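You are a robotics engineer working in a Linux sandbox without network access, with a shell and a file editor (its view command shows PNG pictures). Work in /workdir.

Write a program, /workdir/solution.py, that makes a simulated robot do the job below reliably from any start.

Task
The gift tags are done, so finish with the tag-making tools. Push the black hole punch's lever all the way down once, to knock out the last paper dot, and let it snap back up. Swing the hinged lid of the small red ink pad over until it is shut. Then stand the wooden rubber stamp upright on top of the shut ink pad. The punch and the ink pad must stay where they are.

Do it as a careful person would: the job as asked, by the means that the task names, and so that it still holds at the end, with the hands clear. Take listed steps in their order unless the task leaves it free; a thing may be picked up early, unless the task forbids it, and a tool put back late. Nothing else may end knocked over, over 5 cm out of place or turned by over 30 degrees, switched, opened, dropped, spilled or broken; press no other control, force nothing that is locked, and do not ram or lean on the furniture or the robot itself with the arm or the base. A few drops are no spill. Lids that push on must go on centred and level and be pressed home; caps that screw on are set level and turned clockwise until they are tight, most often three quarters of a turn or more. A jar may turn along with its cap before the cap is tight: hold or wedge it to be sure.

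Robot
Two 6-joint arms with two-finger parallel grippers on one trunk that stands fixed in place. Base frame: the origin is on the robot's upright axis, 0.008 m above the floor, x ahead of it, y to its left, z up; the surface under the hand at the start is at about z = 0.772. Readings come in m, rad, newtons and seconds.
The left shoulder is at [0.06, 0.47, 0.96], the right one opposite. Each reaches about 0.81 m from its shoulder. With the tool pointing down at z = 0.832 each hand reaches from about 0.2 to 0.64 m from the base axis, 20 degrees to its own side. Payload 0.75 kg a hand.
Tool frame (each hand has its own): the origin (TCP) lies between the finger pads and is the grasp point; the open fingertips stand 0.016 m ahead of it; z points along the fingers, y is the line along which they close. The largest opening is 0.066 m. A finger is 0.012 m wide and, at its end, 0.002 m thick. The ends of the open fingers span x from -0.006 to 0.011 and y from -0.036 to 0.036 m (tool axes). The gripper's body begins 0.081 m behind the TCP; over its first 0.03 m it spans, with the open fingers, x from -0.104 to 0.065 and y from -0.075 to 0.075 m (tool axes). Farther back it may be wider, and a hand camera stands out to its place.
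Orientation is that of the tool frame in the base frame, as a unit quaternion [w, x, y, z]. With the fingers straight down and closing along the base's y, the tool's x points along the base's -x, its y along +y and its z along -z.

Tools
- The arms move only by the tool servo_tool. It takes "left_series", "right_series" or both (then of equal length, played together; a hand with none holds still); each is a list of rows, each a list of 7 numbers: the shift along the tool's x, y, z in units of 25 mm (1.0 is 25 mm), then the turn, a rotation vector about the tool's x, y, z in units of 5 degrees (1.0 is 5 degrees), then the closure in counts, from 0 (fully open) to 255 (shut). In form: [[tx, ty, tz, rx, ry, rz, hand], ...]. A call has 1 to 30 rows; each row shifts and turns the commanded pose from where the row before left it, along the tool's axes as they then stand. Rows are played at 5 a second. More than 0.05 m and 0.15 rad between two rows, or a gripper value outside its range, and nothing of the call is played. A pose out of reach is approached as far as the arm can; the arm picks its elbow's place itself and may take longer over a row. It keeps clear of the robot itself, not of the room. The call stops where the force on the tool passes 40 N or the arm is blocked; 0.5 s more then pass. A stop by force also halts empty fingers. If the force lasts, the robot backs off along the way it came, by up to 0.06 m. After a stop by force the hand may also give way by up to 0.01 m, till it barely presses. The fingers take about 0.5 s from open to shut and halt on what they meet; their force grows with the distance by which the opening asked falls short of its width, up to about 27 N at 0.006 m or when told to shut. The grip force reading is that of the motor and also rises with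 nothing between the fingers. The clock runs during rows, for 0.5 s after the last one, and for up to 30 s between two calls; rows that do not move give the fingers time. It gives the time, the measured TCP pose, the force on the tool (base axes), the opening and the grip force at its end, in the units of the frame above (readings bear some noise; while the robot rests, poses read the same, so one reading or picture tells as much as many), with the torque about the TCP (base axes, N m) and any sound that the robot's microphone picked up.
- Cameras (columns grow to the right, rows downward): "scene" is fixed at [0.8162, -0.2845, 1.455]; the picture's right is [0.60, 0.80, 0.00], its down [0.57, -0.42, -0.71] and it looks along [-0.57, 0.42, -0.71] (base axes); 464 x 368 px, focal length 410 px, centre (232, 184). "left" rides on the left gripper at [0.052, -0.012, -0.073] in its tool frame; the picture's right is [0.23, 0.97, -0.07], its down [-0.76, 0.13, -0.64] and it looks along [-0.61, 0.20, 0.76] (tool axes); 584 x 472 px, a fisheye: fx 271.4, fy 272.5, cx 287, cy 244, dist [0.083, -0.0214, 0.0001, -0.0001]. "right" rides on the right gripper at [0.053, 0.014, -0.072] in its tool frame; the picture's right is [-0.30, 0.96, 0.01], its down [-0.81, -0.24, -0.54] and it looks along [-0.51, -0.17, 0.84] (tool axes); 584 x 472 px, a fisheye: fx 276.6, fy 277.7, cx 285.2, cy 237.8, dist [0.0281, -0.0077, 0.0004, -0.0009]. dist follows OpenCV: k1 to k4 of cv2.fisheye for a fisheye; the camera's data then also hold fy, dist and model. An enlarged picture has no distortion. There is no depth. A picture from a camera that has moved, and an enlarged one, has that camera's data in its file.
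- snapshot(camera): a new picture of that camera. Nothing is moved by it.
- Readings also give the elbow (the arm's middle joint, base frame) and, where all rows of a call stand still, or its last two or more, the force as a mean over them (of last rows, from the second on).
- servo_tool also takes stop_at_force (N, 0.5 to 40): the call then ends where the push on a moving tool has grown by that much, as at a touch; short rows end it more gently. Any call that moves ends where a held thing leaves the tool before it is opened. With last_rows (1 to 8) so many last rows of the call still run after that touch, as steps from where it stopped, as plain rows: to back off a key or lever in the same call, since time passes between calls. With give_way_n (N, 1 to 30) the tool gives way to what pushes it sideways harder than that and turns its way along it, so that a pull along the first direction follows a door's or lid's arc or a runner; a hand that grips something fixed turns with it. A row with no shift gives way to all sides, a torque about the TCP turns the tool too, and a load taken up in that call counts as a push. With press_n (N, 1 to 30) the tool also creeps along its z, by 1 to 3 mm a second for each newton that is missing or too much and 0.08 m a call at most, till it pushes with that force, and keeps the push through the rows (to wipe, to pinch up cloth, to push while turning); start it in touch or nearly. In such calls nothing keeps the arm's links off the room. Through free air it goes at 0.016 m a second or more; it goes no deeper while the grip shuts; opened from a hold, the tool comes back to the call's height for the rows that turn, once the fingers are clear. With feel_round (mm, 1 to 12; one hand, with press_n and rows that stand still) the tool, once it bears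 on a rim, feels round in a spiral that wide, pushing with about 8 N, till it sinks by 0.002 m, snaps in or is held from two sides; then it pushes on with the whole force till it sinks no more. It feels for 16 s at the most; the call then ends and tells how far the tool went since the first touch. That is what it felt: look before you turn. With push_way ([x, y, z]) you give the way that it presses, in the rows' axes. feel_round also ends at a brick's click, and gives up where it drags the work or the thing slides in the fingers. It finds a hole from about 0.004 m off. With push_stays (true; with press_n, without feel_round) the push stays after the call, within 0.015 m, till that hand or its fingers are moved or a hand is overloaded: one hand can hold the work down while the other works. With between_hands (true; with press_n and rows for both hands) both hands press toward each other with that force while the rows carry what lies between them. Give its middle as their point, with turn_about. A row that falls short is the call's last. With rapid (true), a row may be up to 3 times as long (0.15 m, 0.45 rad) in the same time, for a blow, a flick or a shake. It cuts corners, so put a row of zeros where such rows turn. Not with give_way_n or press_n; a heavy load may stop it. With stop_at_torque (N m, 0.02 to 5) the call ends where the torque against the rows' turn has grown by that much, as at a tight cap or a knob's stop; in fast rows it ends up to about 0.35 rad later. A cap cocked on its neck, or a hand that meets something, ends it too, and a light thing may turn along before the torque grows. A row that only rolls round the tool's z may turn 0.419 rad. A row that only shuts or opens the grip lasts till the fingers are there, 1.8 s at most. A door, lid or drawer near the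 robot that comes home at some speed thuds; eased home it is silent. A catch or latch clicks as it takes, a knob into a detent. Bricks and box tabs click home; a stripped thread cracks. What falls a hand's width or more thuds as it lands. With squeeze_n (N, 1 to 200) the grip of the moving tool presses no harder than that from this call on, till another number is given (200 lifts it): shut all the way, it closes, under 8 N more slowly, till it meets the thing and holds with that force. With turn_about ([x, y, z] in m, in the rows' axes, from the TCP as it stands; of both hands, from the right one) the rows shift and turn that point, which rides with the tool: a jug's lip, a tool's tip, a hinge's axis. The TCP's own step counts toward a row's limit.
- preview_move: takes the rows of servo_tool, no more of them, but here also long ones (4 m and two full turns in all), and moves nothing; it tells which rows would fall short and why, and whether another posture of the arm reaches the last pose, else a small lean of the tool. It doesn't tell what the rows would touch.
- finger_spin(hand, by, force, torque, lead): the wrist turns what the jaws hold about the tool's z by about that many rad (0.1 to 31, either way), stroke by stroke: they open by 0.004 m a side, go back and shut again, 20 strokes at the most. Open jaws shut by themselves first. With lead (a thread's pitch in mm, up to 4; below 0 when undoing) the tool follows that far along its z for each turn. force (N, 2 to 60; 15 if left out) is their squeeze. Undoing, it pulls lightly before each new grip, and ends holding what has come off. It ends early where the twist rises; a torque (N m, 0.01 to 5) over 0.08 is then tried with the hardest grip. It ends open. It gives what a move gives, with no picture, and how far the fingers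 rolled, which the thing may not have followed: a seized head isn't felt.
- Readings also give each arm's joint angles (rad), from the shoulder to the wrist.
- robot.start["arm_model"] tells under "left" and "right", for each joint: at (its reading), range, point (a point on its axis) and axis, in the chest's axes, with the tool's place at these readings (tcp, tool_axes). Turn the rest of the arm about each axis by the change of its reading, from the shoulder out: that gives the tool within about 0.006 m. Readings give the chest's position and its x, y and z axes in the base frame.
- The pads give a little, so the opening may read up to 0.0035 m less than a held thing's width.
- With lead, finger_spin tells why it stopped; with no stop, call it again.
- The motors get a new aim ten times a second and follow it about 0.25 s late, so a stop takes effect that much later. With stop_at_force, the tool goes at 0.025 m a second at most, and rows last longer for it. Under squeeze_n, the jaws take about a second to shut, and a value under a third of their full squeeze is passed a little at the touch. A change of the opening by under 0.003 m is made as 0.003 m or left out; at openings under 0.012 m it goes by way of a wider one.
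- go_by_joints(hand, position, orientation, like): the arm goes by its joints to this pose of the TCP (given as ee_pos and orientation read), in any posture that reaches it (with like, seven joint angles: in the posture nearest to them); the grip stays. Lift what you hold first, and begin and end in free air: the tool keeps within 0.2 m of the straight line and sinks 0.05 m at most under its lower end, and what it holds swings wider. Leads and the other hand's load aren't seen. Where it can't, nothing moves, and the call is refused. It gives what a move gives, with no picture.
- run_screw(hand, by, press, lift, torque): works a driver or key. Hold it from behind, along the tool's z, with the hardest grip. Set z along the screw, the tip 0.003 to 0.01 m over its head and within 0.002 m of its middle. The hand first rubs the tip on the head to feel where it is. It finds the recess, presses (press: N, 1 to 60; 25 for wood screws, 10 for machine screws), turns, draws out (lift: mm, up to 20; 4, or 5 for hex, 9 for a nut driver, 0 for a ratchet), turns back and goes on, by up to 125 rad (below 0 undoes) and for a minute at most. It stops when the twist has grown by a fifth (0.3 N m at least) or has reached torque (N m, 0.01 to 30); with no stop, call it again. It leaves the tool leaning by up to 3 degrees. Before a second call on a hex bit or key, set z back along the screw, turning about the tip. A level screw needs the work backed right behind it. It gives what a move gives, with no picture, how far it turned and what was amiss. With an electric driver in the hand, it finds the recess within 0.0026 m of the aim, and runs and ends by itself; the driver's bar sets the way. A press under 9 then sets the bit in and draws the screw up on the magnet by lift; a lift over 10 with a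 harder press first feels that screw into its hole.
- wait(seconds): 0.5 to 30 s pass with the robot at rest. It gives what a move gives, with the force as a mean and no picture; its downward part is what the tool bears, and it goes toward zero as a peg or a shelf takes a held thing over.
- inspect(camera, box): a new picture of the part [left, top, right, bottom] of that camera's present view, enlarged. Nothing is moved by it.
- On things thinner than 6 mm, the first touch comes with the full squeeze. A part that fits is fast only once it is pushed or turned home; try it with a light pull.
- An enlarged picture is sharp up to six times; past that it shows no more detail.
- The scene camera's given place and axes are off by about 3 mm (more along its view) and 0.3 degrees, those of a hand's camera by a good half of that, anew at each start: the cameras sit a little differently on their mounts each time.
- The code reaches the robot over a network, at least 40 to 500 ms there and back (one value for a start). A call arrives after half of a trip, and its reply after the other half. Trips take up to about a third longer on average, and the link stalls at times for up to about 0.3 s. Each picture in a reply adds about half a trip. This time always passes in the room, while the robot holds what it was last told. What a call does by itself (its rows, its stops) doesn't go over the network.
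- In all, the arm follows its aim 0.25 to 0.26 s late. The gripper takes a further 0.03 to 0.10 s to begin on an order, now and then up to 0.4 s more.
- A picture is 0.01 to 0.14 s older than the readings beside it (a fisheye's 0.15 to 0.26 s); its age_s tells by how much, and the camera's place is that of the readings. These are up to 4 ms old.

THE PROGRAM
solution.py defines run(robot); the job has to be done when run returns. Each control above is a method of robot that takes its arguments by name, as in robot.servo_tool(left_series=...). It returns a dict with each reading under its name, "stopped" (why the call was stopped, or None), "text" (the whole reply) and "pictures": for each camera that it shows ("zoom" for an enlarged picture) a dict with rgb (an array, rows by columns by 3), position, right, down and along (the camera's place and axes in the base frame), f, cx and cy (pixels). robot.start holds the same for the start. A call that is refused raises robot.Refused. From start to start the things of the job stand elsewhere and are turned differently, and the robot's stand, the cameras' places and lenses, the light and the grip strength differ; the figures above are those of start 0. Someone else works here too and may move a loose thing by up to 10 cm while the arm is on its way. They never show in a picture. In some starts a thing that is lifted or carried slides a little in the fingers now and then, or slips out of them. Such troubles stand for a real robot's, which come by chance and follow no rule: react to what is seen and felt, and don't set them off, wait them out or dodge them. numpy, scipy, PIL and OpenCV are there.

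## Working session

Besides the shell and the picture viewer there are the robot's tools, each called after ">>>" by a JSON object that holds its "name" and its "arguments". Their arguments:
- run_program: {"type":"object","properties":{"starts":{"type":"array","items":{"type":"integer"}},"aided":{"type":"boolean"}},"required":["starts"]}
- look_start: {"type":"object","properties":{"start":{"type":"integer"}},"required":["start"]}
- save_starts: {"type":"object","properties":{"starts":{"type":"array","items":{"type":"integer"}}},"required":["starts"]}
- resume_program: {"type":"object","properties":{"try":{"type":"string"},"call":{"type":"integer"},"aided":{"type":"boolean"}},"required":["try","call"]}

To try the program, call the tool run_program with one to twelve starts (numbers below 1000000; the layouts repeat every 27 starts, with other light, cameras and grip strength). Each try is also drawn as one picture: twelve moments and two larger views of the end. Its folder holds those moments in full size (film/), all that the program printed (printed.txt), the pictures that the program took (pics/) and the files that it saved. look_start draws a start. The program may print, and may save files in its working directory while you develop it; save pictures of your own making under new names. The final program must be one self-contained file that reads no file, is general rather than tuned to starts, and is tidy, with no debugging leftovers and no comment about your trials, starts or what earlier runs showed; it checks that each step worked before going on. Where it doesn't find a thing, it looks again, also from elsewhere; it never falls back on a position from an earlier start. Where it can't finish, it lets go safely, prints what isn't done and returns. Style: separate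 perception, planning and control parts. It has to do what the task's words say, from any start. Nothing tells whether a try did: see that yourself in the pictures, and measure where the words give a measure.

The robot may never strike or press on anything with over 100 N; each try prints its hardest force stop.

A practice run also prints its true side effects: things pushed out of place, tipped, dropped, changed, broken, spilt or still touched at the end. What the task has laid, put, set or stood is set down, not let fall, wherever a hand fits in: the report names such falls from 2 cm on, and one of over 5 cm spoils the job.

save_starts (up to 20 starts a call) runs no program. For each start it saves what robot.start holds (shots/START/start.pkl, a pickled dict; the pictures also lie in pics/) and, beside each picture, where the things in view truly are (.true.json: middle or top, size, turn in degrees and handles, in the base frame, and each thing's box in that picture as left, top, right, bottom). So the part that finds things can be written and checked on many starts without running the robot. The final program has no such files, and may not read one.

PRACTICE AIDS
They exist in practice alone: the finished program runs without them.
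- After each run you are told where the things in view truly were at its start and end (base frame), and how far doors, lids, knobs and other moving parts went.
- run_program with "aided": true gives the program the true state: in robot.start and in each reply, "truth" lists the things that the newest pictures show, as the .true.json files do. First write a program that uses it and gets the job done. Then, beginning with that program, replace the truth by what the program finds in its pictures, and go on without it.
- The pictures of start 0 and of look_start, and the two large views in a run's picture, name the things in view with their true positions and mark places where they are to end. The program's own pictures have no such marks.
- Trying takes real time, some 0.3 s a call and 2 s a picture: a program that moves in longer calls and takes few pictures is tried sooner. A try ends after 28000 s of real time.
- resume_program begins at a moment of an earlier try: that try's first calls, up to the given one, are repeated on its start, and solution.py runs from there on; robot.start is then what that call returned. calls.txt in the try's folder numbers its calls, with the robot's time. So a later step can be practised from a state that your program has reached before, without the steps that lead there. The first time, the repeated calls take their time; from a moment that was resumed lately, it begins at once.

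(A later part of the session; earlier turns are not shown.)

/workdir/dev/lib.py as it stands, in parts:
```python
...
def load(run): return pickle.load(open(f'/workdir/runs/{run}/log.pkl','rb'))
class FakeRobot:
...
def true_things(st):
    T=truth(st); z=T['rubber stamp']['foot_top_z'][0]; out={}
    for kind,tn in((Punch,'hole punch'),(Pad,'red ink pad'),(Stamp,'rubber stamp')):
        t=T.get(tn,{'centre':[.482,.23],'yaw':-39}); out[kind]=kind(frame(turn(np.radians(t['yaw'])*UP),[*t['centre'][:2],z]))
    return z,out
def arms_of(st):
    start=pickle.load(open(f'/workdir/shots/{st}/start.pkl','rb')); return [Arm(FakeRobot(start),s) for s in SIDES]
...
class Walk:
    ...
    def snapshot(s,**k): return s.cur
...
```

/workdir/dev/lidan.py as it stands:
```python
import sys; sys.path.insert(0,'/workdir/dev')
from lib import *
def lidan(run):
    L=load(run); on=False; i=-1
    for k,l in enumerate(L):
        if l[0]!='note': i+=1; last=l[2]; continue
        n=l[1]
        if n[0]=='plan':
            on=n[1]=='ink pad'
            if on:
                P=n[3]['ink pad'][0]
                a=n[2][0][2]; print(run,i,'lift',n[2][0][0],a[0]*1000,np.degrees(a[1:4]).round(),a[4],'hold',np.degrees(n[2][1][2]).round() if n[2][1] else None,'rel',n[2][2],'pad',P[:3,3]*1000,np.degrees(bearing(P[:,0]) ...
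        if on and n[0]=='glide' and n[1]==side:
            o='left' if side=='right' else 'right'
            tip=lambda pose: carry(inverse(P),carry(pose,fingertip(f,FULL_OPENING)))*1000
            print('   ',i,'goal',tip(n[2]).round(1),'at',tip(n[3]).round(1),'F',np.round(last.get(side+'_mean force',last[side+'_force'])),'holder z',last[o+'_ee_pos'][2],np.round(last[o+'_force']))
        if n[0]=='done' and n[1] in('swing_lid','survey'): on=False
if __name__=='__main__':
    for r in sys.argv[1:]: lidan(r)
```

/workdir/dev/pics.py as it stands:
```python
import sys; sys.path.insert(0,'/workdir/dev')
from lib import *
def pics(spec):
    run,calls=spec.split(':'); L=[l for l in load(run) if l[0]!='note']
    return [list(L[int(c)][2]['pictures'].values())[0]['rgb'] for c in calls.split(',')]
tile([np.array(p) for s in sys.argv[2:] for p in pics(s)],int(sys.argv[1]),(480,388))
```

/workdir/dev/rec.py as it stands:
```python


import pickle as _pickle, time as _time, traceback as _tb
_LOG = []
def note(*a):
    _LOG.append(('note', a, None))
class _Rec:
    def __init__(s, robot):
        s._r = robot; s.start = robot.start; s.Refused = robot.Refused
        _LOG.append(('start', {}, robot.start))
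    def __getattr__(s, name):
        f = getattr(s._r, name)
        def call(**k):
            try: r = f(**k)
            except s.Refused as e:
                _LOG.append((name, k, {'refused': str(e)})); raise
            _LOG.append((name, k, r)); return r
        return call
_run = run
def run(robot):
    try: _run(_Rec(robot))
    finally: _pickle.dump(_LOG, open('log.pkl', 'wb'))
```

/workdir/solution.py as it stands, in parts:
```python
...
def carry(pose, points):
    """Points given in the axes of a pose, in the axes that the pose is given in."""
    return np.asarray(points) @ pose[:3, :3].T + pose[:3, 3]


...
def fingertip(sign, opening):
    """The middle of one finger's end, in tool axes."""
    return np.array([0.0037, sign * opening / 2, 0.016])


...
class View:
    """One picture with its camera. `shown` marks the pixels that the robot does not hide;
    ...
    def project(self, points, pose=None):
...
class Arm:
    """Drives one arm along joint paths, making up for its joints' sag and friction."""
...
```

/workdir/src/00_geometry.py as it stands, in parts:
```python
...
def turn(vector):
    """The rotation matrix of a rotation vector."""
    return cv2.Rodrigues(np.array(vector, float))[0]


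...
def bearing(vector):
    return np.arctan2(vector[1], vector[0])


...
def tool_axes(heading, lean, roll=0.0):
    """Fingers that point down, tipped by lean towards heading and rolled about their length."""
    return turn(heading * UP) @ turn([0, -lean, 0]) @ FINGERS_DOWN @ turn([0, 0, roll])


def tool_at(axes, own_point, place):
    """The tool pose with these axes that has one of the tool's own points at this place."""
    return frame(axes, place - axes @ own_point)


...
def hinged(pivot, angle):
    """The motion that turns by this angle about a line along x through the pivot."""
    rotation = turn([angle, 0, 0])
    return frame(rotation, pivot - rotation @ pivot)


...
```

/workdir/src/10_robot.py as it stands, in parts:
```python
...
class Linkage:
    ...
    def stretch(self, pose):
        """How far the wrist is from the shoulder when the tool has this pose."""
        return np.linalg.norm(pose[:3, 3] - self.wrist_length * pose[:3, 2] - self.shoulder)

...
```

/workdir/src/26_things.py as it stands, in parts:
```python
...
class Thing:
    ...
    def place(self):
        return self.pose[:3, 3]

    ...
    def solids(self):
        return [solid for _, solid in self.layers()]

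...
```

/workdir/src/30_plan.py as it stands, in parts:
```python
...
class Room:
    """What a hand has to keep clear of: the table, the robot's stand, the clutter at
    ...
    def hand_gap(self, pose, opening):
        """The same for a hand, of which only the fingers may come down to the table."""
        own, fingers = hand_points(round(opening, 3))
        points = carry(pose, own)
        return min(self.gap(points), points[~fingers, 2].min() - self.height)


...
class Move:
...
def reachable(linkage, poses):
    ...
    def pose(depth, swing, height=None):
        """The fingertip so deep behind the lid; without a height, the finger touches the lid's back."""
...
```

View /workdir/v/a.png

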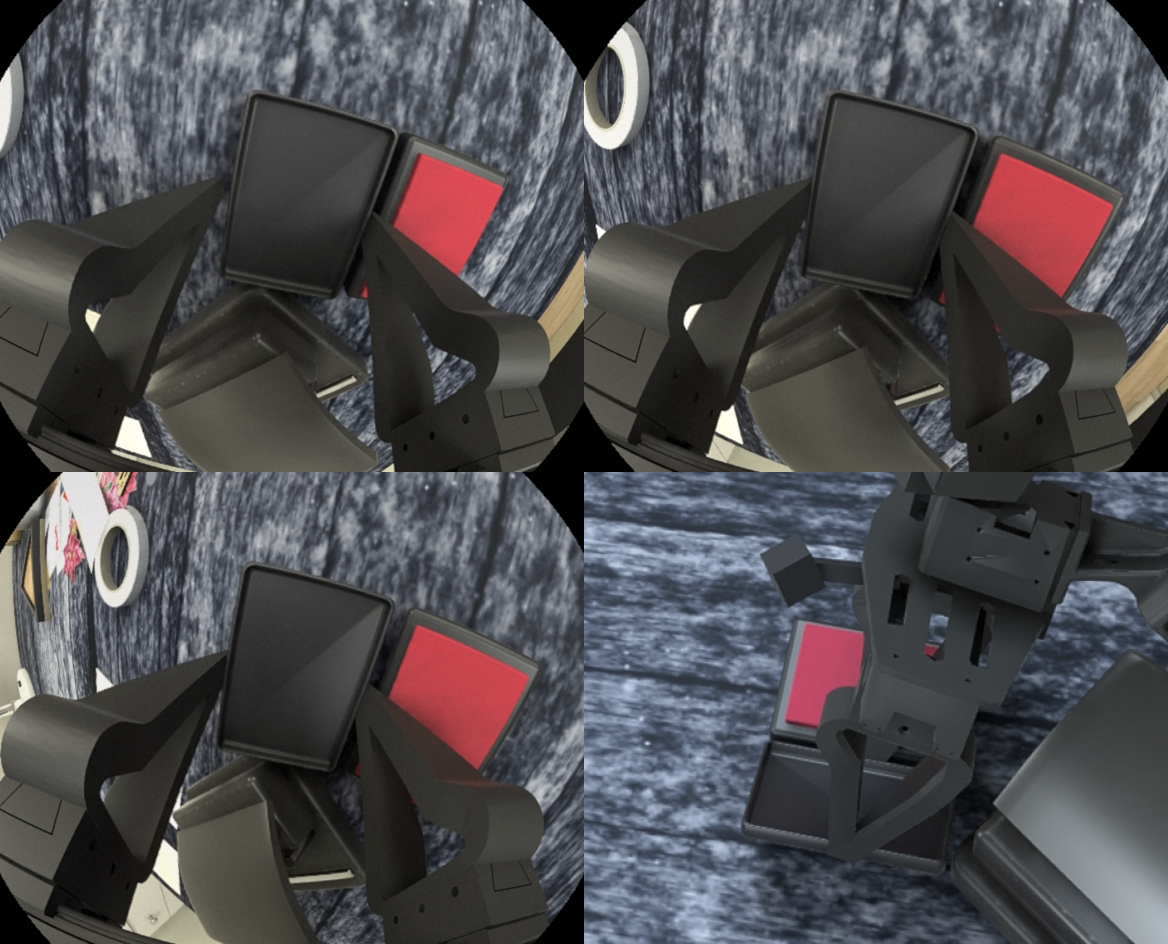

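```bash
cd /workdir && python3 dev/lidan.py 023_start41 | head -12; python3 dev/tl.py 023_start41 68 100
```

```text
023_start41 71 lift right [37. 74.  0.] [180.  30.  58.] -1 hold [117.  52.  90.] rel 12 pad [521.    22.5  784.19] -141.1 swing 0
    82 goal [45.  74.  10.5] at [44.7 73.9 11.2] F [-7. -5.  5.] holder z 0.8115 [-3.  2. 23.]
    86 goal [45.1 73.8  2.5] at [44.7 73.9  2.5] F [-9. -6.  6.] holder z 0.8116 [-4.  3. 23.]
    87 goal [24.2 68.5 36.9] at [27.  68.7 37. ] F [ 3.  0. -8.] holder z 0.8111 [-3.  2. 23.]
    93 goal [23.9 14.3 56.8] at [24.9 13.9 55.6] F [-2. -3.  5.] holder z 0.8113 [-7.  9. 12.]
    100 goal [ 23.8 -16.   22.8] at [ 24.7 -15.5  21.9] F [ -9. -11.   8.] holder z 1.0386 [ 7. -9.  2.]
    101 goal [ 23.8 -16.   21.3] at [ 24.5 -16.5  21.4] F [-9. -8.  7.] holder z 1.0386 [ 7. -8.  2.]
    102 goal [ 23.8 -16.   19.8] at [ 24.9 -16.6  18.5] F [-10. -11.   7.] holder z 1.0386 [ 7. -8.  2.]
    103 goal [ 23.8 -16.   18.3] at [ 24.3 -16.6  18.3] F [-8. -8.  6.] holder z 1.0386 [ 7. -9.  1.]
    104 goal [ 23.8 -16.   16.8] at [ 24.6 -16.4  16.7] F [-8. -8.  7.] holder z 1.0386 [ 8. -9.  2.]
    105 goal [ 23.8 -16.   15.3] at [ 24.2 -16.3  15.3] F [-8. -7.  6.] holder z 1.0386 [ 7. -9.  1.]
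    106 goal [ 23.8 -16.   92.8] at [ 24.4 -16.9  95.4] F [-1. -1. -9.] holder z 1.0386 [ 7. -9.  2.]
   fix 415
== move_stamp
68 t142 r n25 z895.0 F[-14  -8   4] w66    short [-1.35  3.06 -0.62] push 0
69 snapshot right
70 inspect scene   fix 193
71 inspect scene
== plan ink pad [('right', np.float64(-0.69)), ('left', np.float64(-1.71))]
72 t144 l n3 z1039.7 F[ 9 -8  5] w0 
73 t151 l n30 z862.5 F[-9 14  5] w0    short [ 0.85 -0.61  0.39] push 0
74 snapshot left   fix 43
75 t154 l n9 z821.1 F[-11  14   6] w0    short [ 1.11 -0.52  0.17] push 0
76 t156 l n6 z813.6 F[-11  12   7] w0    short [ 0.49 -0.83 -0.39] push 0
77 t158 l n8 z811.9 F[-9 11 22] w0    short [-0.31 -0.03  1.31] push 19
78 t159 l n4 z811.9 F[-4  3 20] w0    short [-0.71  0.27  1.31] push 22
79 t160 l n4 z812.0 F[-5  7 22] w0    short [-0.81  0.27  1.21] push 25
80 t162 l n4 z811.6 F[-4  3 24] w0    short [-1.01  0.67  1.61] push 28
81 t165 r n12 z832.1 F[-14  -8   6] w66    short [-1.67  3.09  0.16] push 0
82 t166 r n4 z833.0 F[-7 -5  5] w66    short [-0.07 -0.21 -0.74] push 0
83 snapshot right
84 inspect scene   fix 97
85 t169 r n6 z825.6 F[-9 -6  7] w66    short [-0.01 -0.34 -1.66] push 0
86 t170 r n4 z824.0 F[-9 -6  6] w66    short [-0.21 -0.04 -0.06] push 0
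87 t174 r n20 z858.4 F[ 3  0 -8] w66    short [ 2.08  1.79 -0.01] push 0
88 snapshot right
89 inspect scene   fix 96
90 t177 l n6 z811.4 F[0 0 0] w0    short [-1.21  0.77  1.81] push 0
91 t182 l n21 z815.7 F[-7  9  7] w0    short [ 0.77  1.6  -2.86] push 0
92 t184 l n6 z811.3 F[-8  9 13] w0    short [1.37 0.8  1.54] push 10
93 t189 r n22 z876.7 F[-2 -3  5] w66    short [1.05 0.08 1.27] push 0
94 t190 l n4 z811.5 F[-2  5  3] w0    short [1.27 1.3  1.34] push 0
95 t193 l n10 z855.3 F[  9 -14  -9] w0    short [-0.54 -0.75 -1.59] push 0
96 t200 l n30 z1038.8 F[  8 -10   4] w0  heard: click   short [ 0.5 -0.3  1.2] push 0
97 t201 l n3 z1038.6 F[ 7 -9  2] w66 
98 t208 r n30 z865.1 F[4 2 4] w66 
99 t214 r n30 z844.4 F[-11 -11   6] w66 
100 t216 r n5 z842.7 F[ -9 -11   8] w66    short [0.41 0.79 1.01] push 0
```

```bash
cd /workdir && python3 - <<'E'
import sys; sys.path.insert(0,'/workdir/dev')
from lib import *
A=load('023_start41'); L=[l for l in A if l[0]!='note']
calls=[L[i][1] for i in range(87,96) if L[i][0]=='servo_tool']
v=View(L[0][2]['pictures']['left']); a=Arm(FakeRobot(L[0][2]),'left')
p=v.project(carry(a.read_pose,[fingertip(1,0)]))[0]
box=[int(p[0]-70),int(p[1]-60),int(p[0]+70),int(p[1]+60)]
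p=View(L[0][2]['pictures']['scene']).project(np.array([[.525,.015,.80]]))[0]
box2=[int(p[0]-39),int(p[1]-40),int(p[0]+39),int(p[1]+22)]
open('/workdir/solution.py','w').write(f'''
import numpy as np
CALLS={calls!r}
def tell(robot):
    robot.inspect(camera="left",box={box})
    z=robot.inspect(camera="scene",box={box2})
    z=robot.snapshot(camera="scene")
    T={{t['name']:t for t in (z['truth']['things'] if isinstance(z['truth'],dict) else z['truth'])}}
    lid,pad=T.get('ink pad lid',{{}}),T.get('red ink pad',{{}})
    print(lid.get('now'),pad.get('centre',[0]),pad.get('yaw'),end='; ')
def run(robot):
    tell(robot)
    for n,c in enumerate(CALLS):
        robot.servo_tool(**c)
        tell(robot)
'''+open('/workdir/dev/rec.py').read())
E
```

```text
(no output)
```

>>> {"name": "resume_program", "arguments": {"try": "023_start41", "call": 86, "aided": true}}

```text
start 41: the program ran to its end; ended at 194 s after 31 calls; force stops 0; side effects: ink pad was pushed out of place; ink pad is still touched; ink pad lid is still touched; picture: runs/026_start41/film.png
truly, at the start (base frame, m): hole punch lever middle [0.437, 0.191, 0.839], turned to -0.0 degrees (shut 0.0, open 16.0); ink pad lid middle [0.555, -0.026, 0.795], turned to -0.0 degrees (shut 0.0, open 180.0); rubber stamp middle [0.466, -0.1, 0.823], turned 38.0 degrees; red ink pad middle [0.519, 0.018, 0.792], turned -141.0 degrees; hole punch middle [0.447, 0.19, 0.802], turned -97.0 degrees; greeting card middle [0.593, 0.235, 0.785], turned -77.0 degrees; foam tape roll middle [0.616, 0.064, 0.789], turned -88.0 degrees; paper hat cutout middle [0.596, -0.019, 0.785], turned 103.0 degrees; fox card middle [0.608, -0.074, 0.785], turned -52.0 degrees; frosted paper sprig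 middle [0.627, -0.094, 0.784], turned 47.0 degrees; patterned paper sheet middle [0.604, 0.409, 0.785], its own corners [[0.542, 0.476, 0.785], [0.537, 0.346, 0.784], [0.667, 0.342, 0.785], [0.672, 0.472, 0.784]], 100% lying open; paper poinsettia middle [0.633, 0.0, 0.784], turned 65.0 degrees; plywood sledge shape middle [0.63, -0.003, 0.787], turned 72.0 degrees; paper poinsettia middle [0.65, 0.016, 0.785], turned -13.0 degrees; paper deer cutout middle [0.65, -0.112, 0.785], turned 25.0 degrees; paper baubles cutout middle [0.647, -0.037, 0.786], turned -129.0 degrees
truly, at the end (base frame, m): hole punch lever middle [0.437, 0.191, 0.839], turned to -0.0 degrees (shut 0.0, open 16.0); ink pad lid middle [0.493, 0.007, 0.835], turned to 11.0 degrees (shut 0.0, open 180.0); rubber stamp middle [0.321, -0.064, 0.823], turned 2.0 degrees; red ink pad middle [0.457, 0.051, 0.838], turned -140.0 degrees; paper hat cutout middle [0.596, -0.019, 0.785], turned 103.0 degrees; plywood sledge shape middle [0.63, -0.003, 0.787], turned 72.0 degrees; fox card middle [0.608, -0.074, 0.785], turned -52.0 degrees; paper poinsettia middle [0.633, 0.0, 0.784], turned 65.0 degrees; foam tape roll middle [0.616, 0.064, 0.789], turned -88.0 degrees; hole punch middle [0.447, 0.19, 0.802], turned -97.0 degrees; paper baubles cutout middle [0.647, -0.037, 0.786], turned -129.0 degrees; paper poinsettia middle [0.65, 0.016, 0.785], turned -13.0 degrees; frosted paper sprig middle [0.627, -0.094, 0.784], turned 47.0 degrees; paper poinsettia middle [0.665, -0.005, 0.785], turned 1.0 degrees; paper snowball cutout middle [0.665, -0.025, 0.785], turned 14.0 degrees; small paper poinsettia middle [0.677, -0.023, 0.785], turned 90.0 degrees
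truly, parts that move: hole punch lever turns from 0 (shut) to 16 (open) degrees: -0 at the start, -0 to -0 on the way, -0 at the end; ink pad lid turns from 0 (shut) to 180 (open) degrees: -0 at the start, -0 to 47 on the way, 11 at the end
-0.0 [0.521, 0.017, 0.792] -141.0; 44.0 [0.521, 0.017, 0.792] -141.0; 45.2 [0.521, 0.017, 0.792] -141.0; 47.0 [0.493, 0.032, 0.795] -141.0; 46.9 [0.493, 0.032, 0.792] -141.0; 46.9 [0.493, 0.032, 0.792] -141.0; 46.9 [0.493, 0.032, 0.793] -141.0; 11.0 [0.457, 0.051, 0.838] -140.0;
```

```bash
cd /workdir && python3 dev/pics.py 3 026_start41:1,5,13,2,6,30
```

```text
(no output)
```

View /workdir/v/a.png

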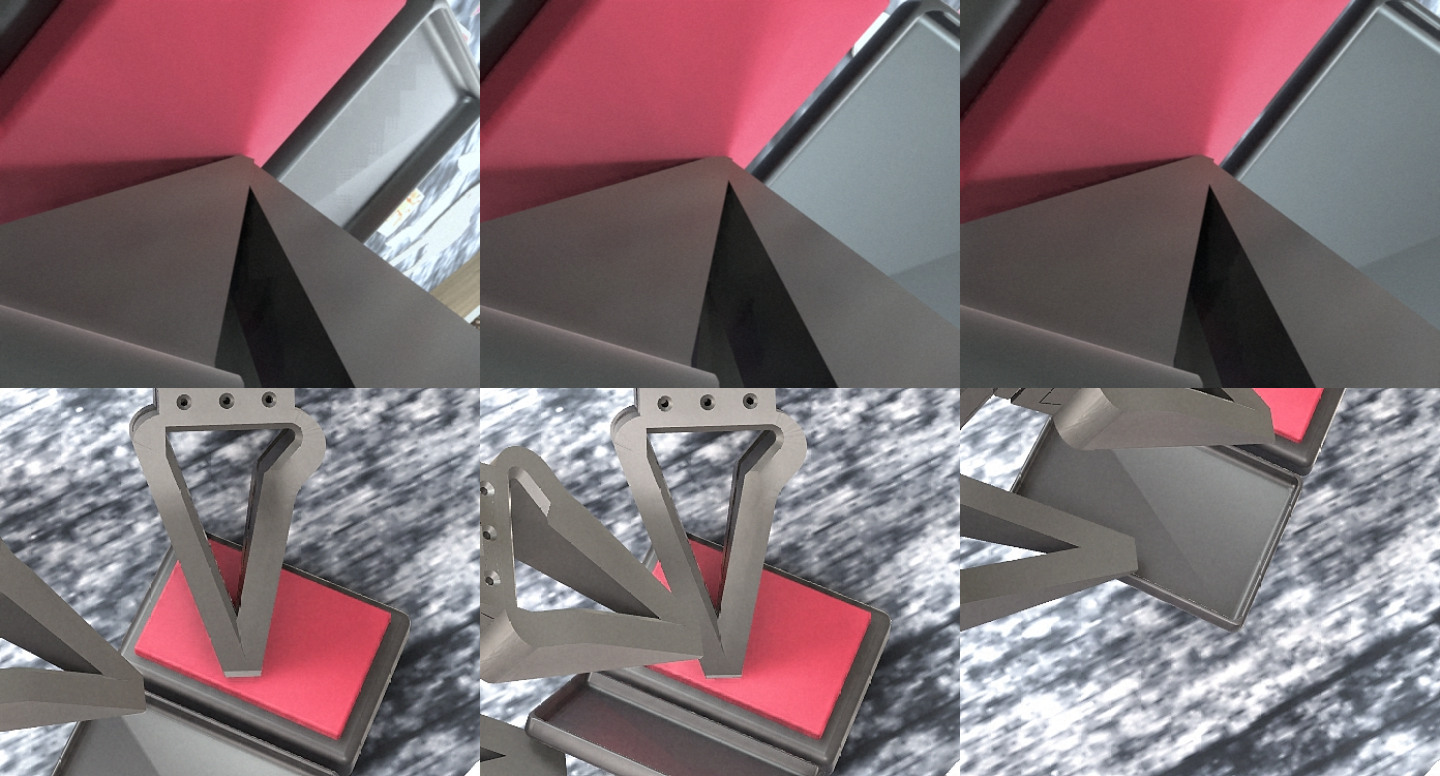

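```bash
cd /workdir && cat > dev/an24.py <<'E'
import sys; sys.path.insert(0,'/workdir/dev')
from lib import *
def pp(h,l,x,tilt,rot,pad):
    own=tool_at(turn([np.radians(tilt),0,0])@tool_axes(h,l),np.array([0.0037,0,0.016]),np.array([x,0.0575,0.0068+0.005*abs(np.sin(l))]))
    return [pad.pose@hinged(pad.PIVOT,a)@own for a in np.radians([0,rot])]
for st in (3,4,13,14,15,17,26):
    z,T=true_things(st); arms=arms_of(st); pad=T[Pad]
    print(st,{k.NAME:(t.place[:2].round(3).tolist(),round(np.degrees(bearing(t.pose[:,0])))) for k,t in T.items()})
    for name,sol in (('all',T[Punch].solids()+T[Stamp].solids()),('nostamp',T[Punch].solids()),('none',[])):
      room=Room(z,sol); o=f'   {name:8s}'
      for lean in (0,10,20,30,40,50):
        best=(999,'')
        for arm,h,s,x,tilt in itertools.product(arms,(0,np.pi),(1,-1),(-0.028,0,0.028),(0,-6,6)):
            P=pp(h,s*np.radians(lean),x,tilt,14,pad); k=max(map(arm.linkage.stretch,P))*1000
            if k<best[0] and min(room.hand_gap(p,0.058) for p in P)>0.005 and (k>592 or reachable(arm.linkage,P)): best=(k,f'{arm.side[0]}{tilt:3d}{x*1000:4.0f}')
        o+=' | %3.0f %s'%best
      print(o)
l=arms[0].linkage; print([np.linalg.norm(l.points[a]-l.points[b]) for a,b in((1,2),(2,4))])
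for e in (0.1,0.3,0.45,0.6,0.8): print(e,l.stretch(l.pose(np.array([0,.5,e,0,1,0]))))
E
python3 dev/an24.py
```

```text
3 {'hole punch': ([0.517, 0.18], -105), 'ink pad': ([0.434, 0.054], -25), 'rubber stamp': ([0.458, -0.244], -143)}
   all      | 999  | 999  | 453 l -6 -28 | 421 l -6 -28 | 400 l  0 -28 | 372 l -6 -28
   nostamp  | 999  | 999  | 453 l -6 -28 | 421 l -6 -28 | 400 l  0 -28 | 372 l -6 -28
   none     | 522 l -6 -28 | 488 l -6 -28 | 453 l -6 -28 | 421 l -6 -28 | 400 l  0 -28 | 372 l -6 -28
4 {'hole punch': ([0.444, 0.167], -123), 'ink pad': ([0.386, 0.009], -30), 'rubber stamp': ([0.414, -0.281], -38)}
   all      | 545 l  6 -28 | 512 l  6 -28 | 478 l  6 -28 | 446 l  6 -28 | 416 l  6 -28 | 395 l  6 -28
   nostamp  | 545 l  6 -28 | 512 l  6 -28 | 478 l  6 -28 | 446 l  6 -28 | 416 l  6 -28 | 395 l  6 -28
   none     | 527 l -6 -28 | 493 l -6 -28 | 459 l -6 -28 | 427 l -6 -28 | 407 l  0 -28 | 379 l -6 -28
13 {'hole punch': ([0.452, 0.125], -108), 'ink pad': ([0.444, -0.032], -17), 'rubber stamp': ([0.398, -0.274], 19)}
   all      | 626 r  6  28 | 611 r  6  28 | 599 r  6  28 | 665 r  6   0 | 683 r  6   0 | 701 r  6   0
   nostamp  | 626 r  6  28 | 611 r  6  28 | 599 r  6  28 | 665 r  6   0 | 683 r  6   0 | 701 r  6   0
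   none     | 592 l -6 -28 | 562 l -6 -28 | 532 l -6 -28 | 504 l -6 -28 | 479 l -6 -28 | 462 l -6 -28
14 {'hole punch': ([0.447, 0.19], -97), 'ink pad': ([0.519, 0.018], -141), 'rubber stamp': ([0.466, -0.1], 38)}
   all      | 637 r -6  28 | 600 r -6  28 | 598 r -6   0 | 534 r  6  28 | 559 r -6 -28 | 999 
   nostamp  | 637 r -6  28 | 600 r -6  28 | 570 r -6  28 | 534 r  6  28 | 500 r  0  28 | 686 l  6 -28
   none     | 637 r -6  28 | 600 r -6  28 | 570 r -6  28 | 534 r  6  28 | 500 r  0  28 | 686 l  6 -28
15 {'hole punch': ([0.459, 0.197], -84), 'ink pad': ([0.473, 0.052], -35), 'rubber stamp': ([0.574, -0.225], -103)}
   all      | 590 l -6   0 | 552 l  6   0 | 515 l  6   0 | 687 l -6   0 | 718 l -6   0 | 736 r  6   0
   nostamp  | 590 l -6   0 | 552 l  6   0 | 515 l  6   0 | 687 l -6   0 | 718 l -6   0 | 736 r  6   0
   none     | 561 l  6 -28 | 525 l  6 -28 | 488 l -6 -28 | 449 l  0 -28 | 476 l  6  28 | 400 l  6 -28
17 {'hole punch': ([0.464, 0.21], -82), 'ink pad': ([0.502, -0.074], -6), 'rubber stamp': ([0.414, -0.074], 177)}
   all      | 602 r  6 -28 | 596 r  6   0 | 575 r  6   0 | 589 r  0  28 | 561 r  6  28 | 719 r  6 -28
   nostamp  | 602 r  6 -28 | 580 r  6 -28 | 560 r  6 -28 | 544 r  6 -28 | 532 r  6 -28 | 526 r  6 -28
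   none     | 602 r  6 -28 | 580 r  6 -28 | 560 r  6 -28 | 544 r  6 -28 | 532 r  6 -28 | 526 r  6 -28
26 {'hole punch': ([0.494, 0.132], -102), 'ink pad': ([0.532, -0.03], -1), 'rubber stamp': ([0.469, -0.225], 145)}
   all      | 650 r  6 -28 | 626 r  6 -28 | 604 r  6 -28 | 585 r  6 -28 | 571 r  6 -28 | 562 r  6 -28
   nostamp  | 650 r  6 -28 | 626 r  6 -28 | 604 r  6 -28 | 585 r  6 -28 | 571 r  6 -28 | 562 r  6 -28
   none     | 648 l -6 -28 | 622 l -6 -28 | 597 l -6 -28 | 573 l -6 -28 | 553 l -6 -28 | 539 l -6 -28
[np.float64(0.30589615885133314), np.float64(0.3000126330673427)]
0.1 0.605081267813554
0.3 0.6049411356274633
0.45 0.6008674613024924
0.6 0.593415837007199
0.8 0.5783008929106079
```

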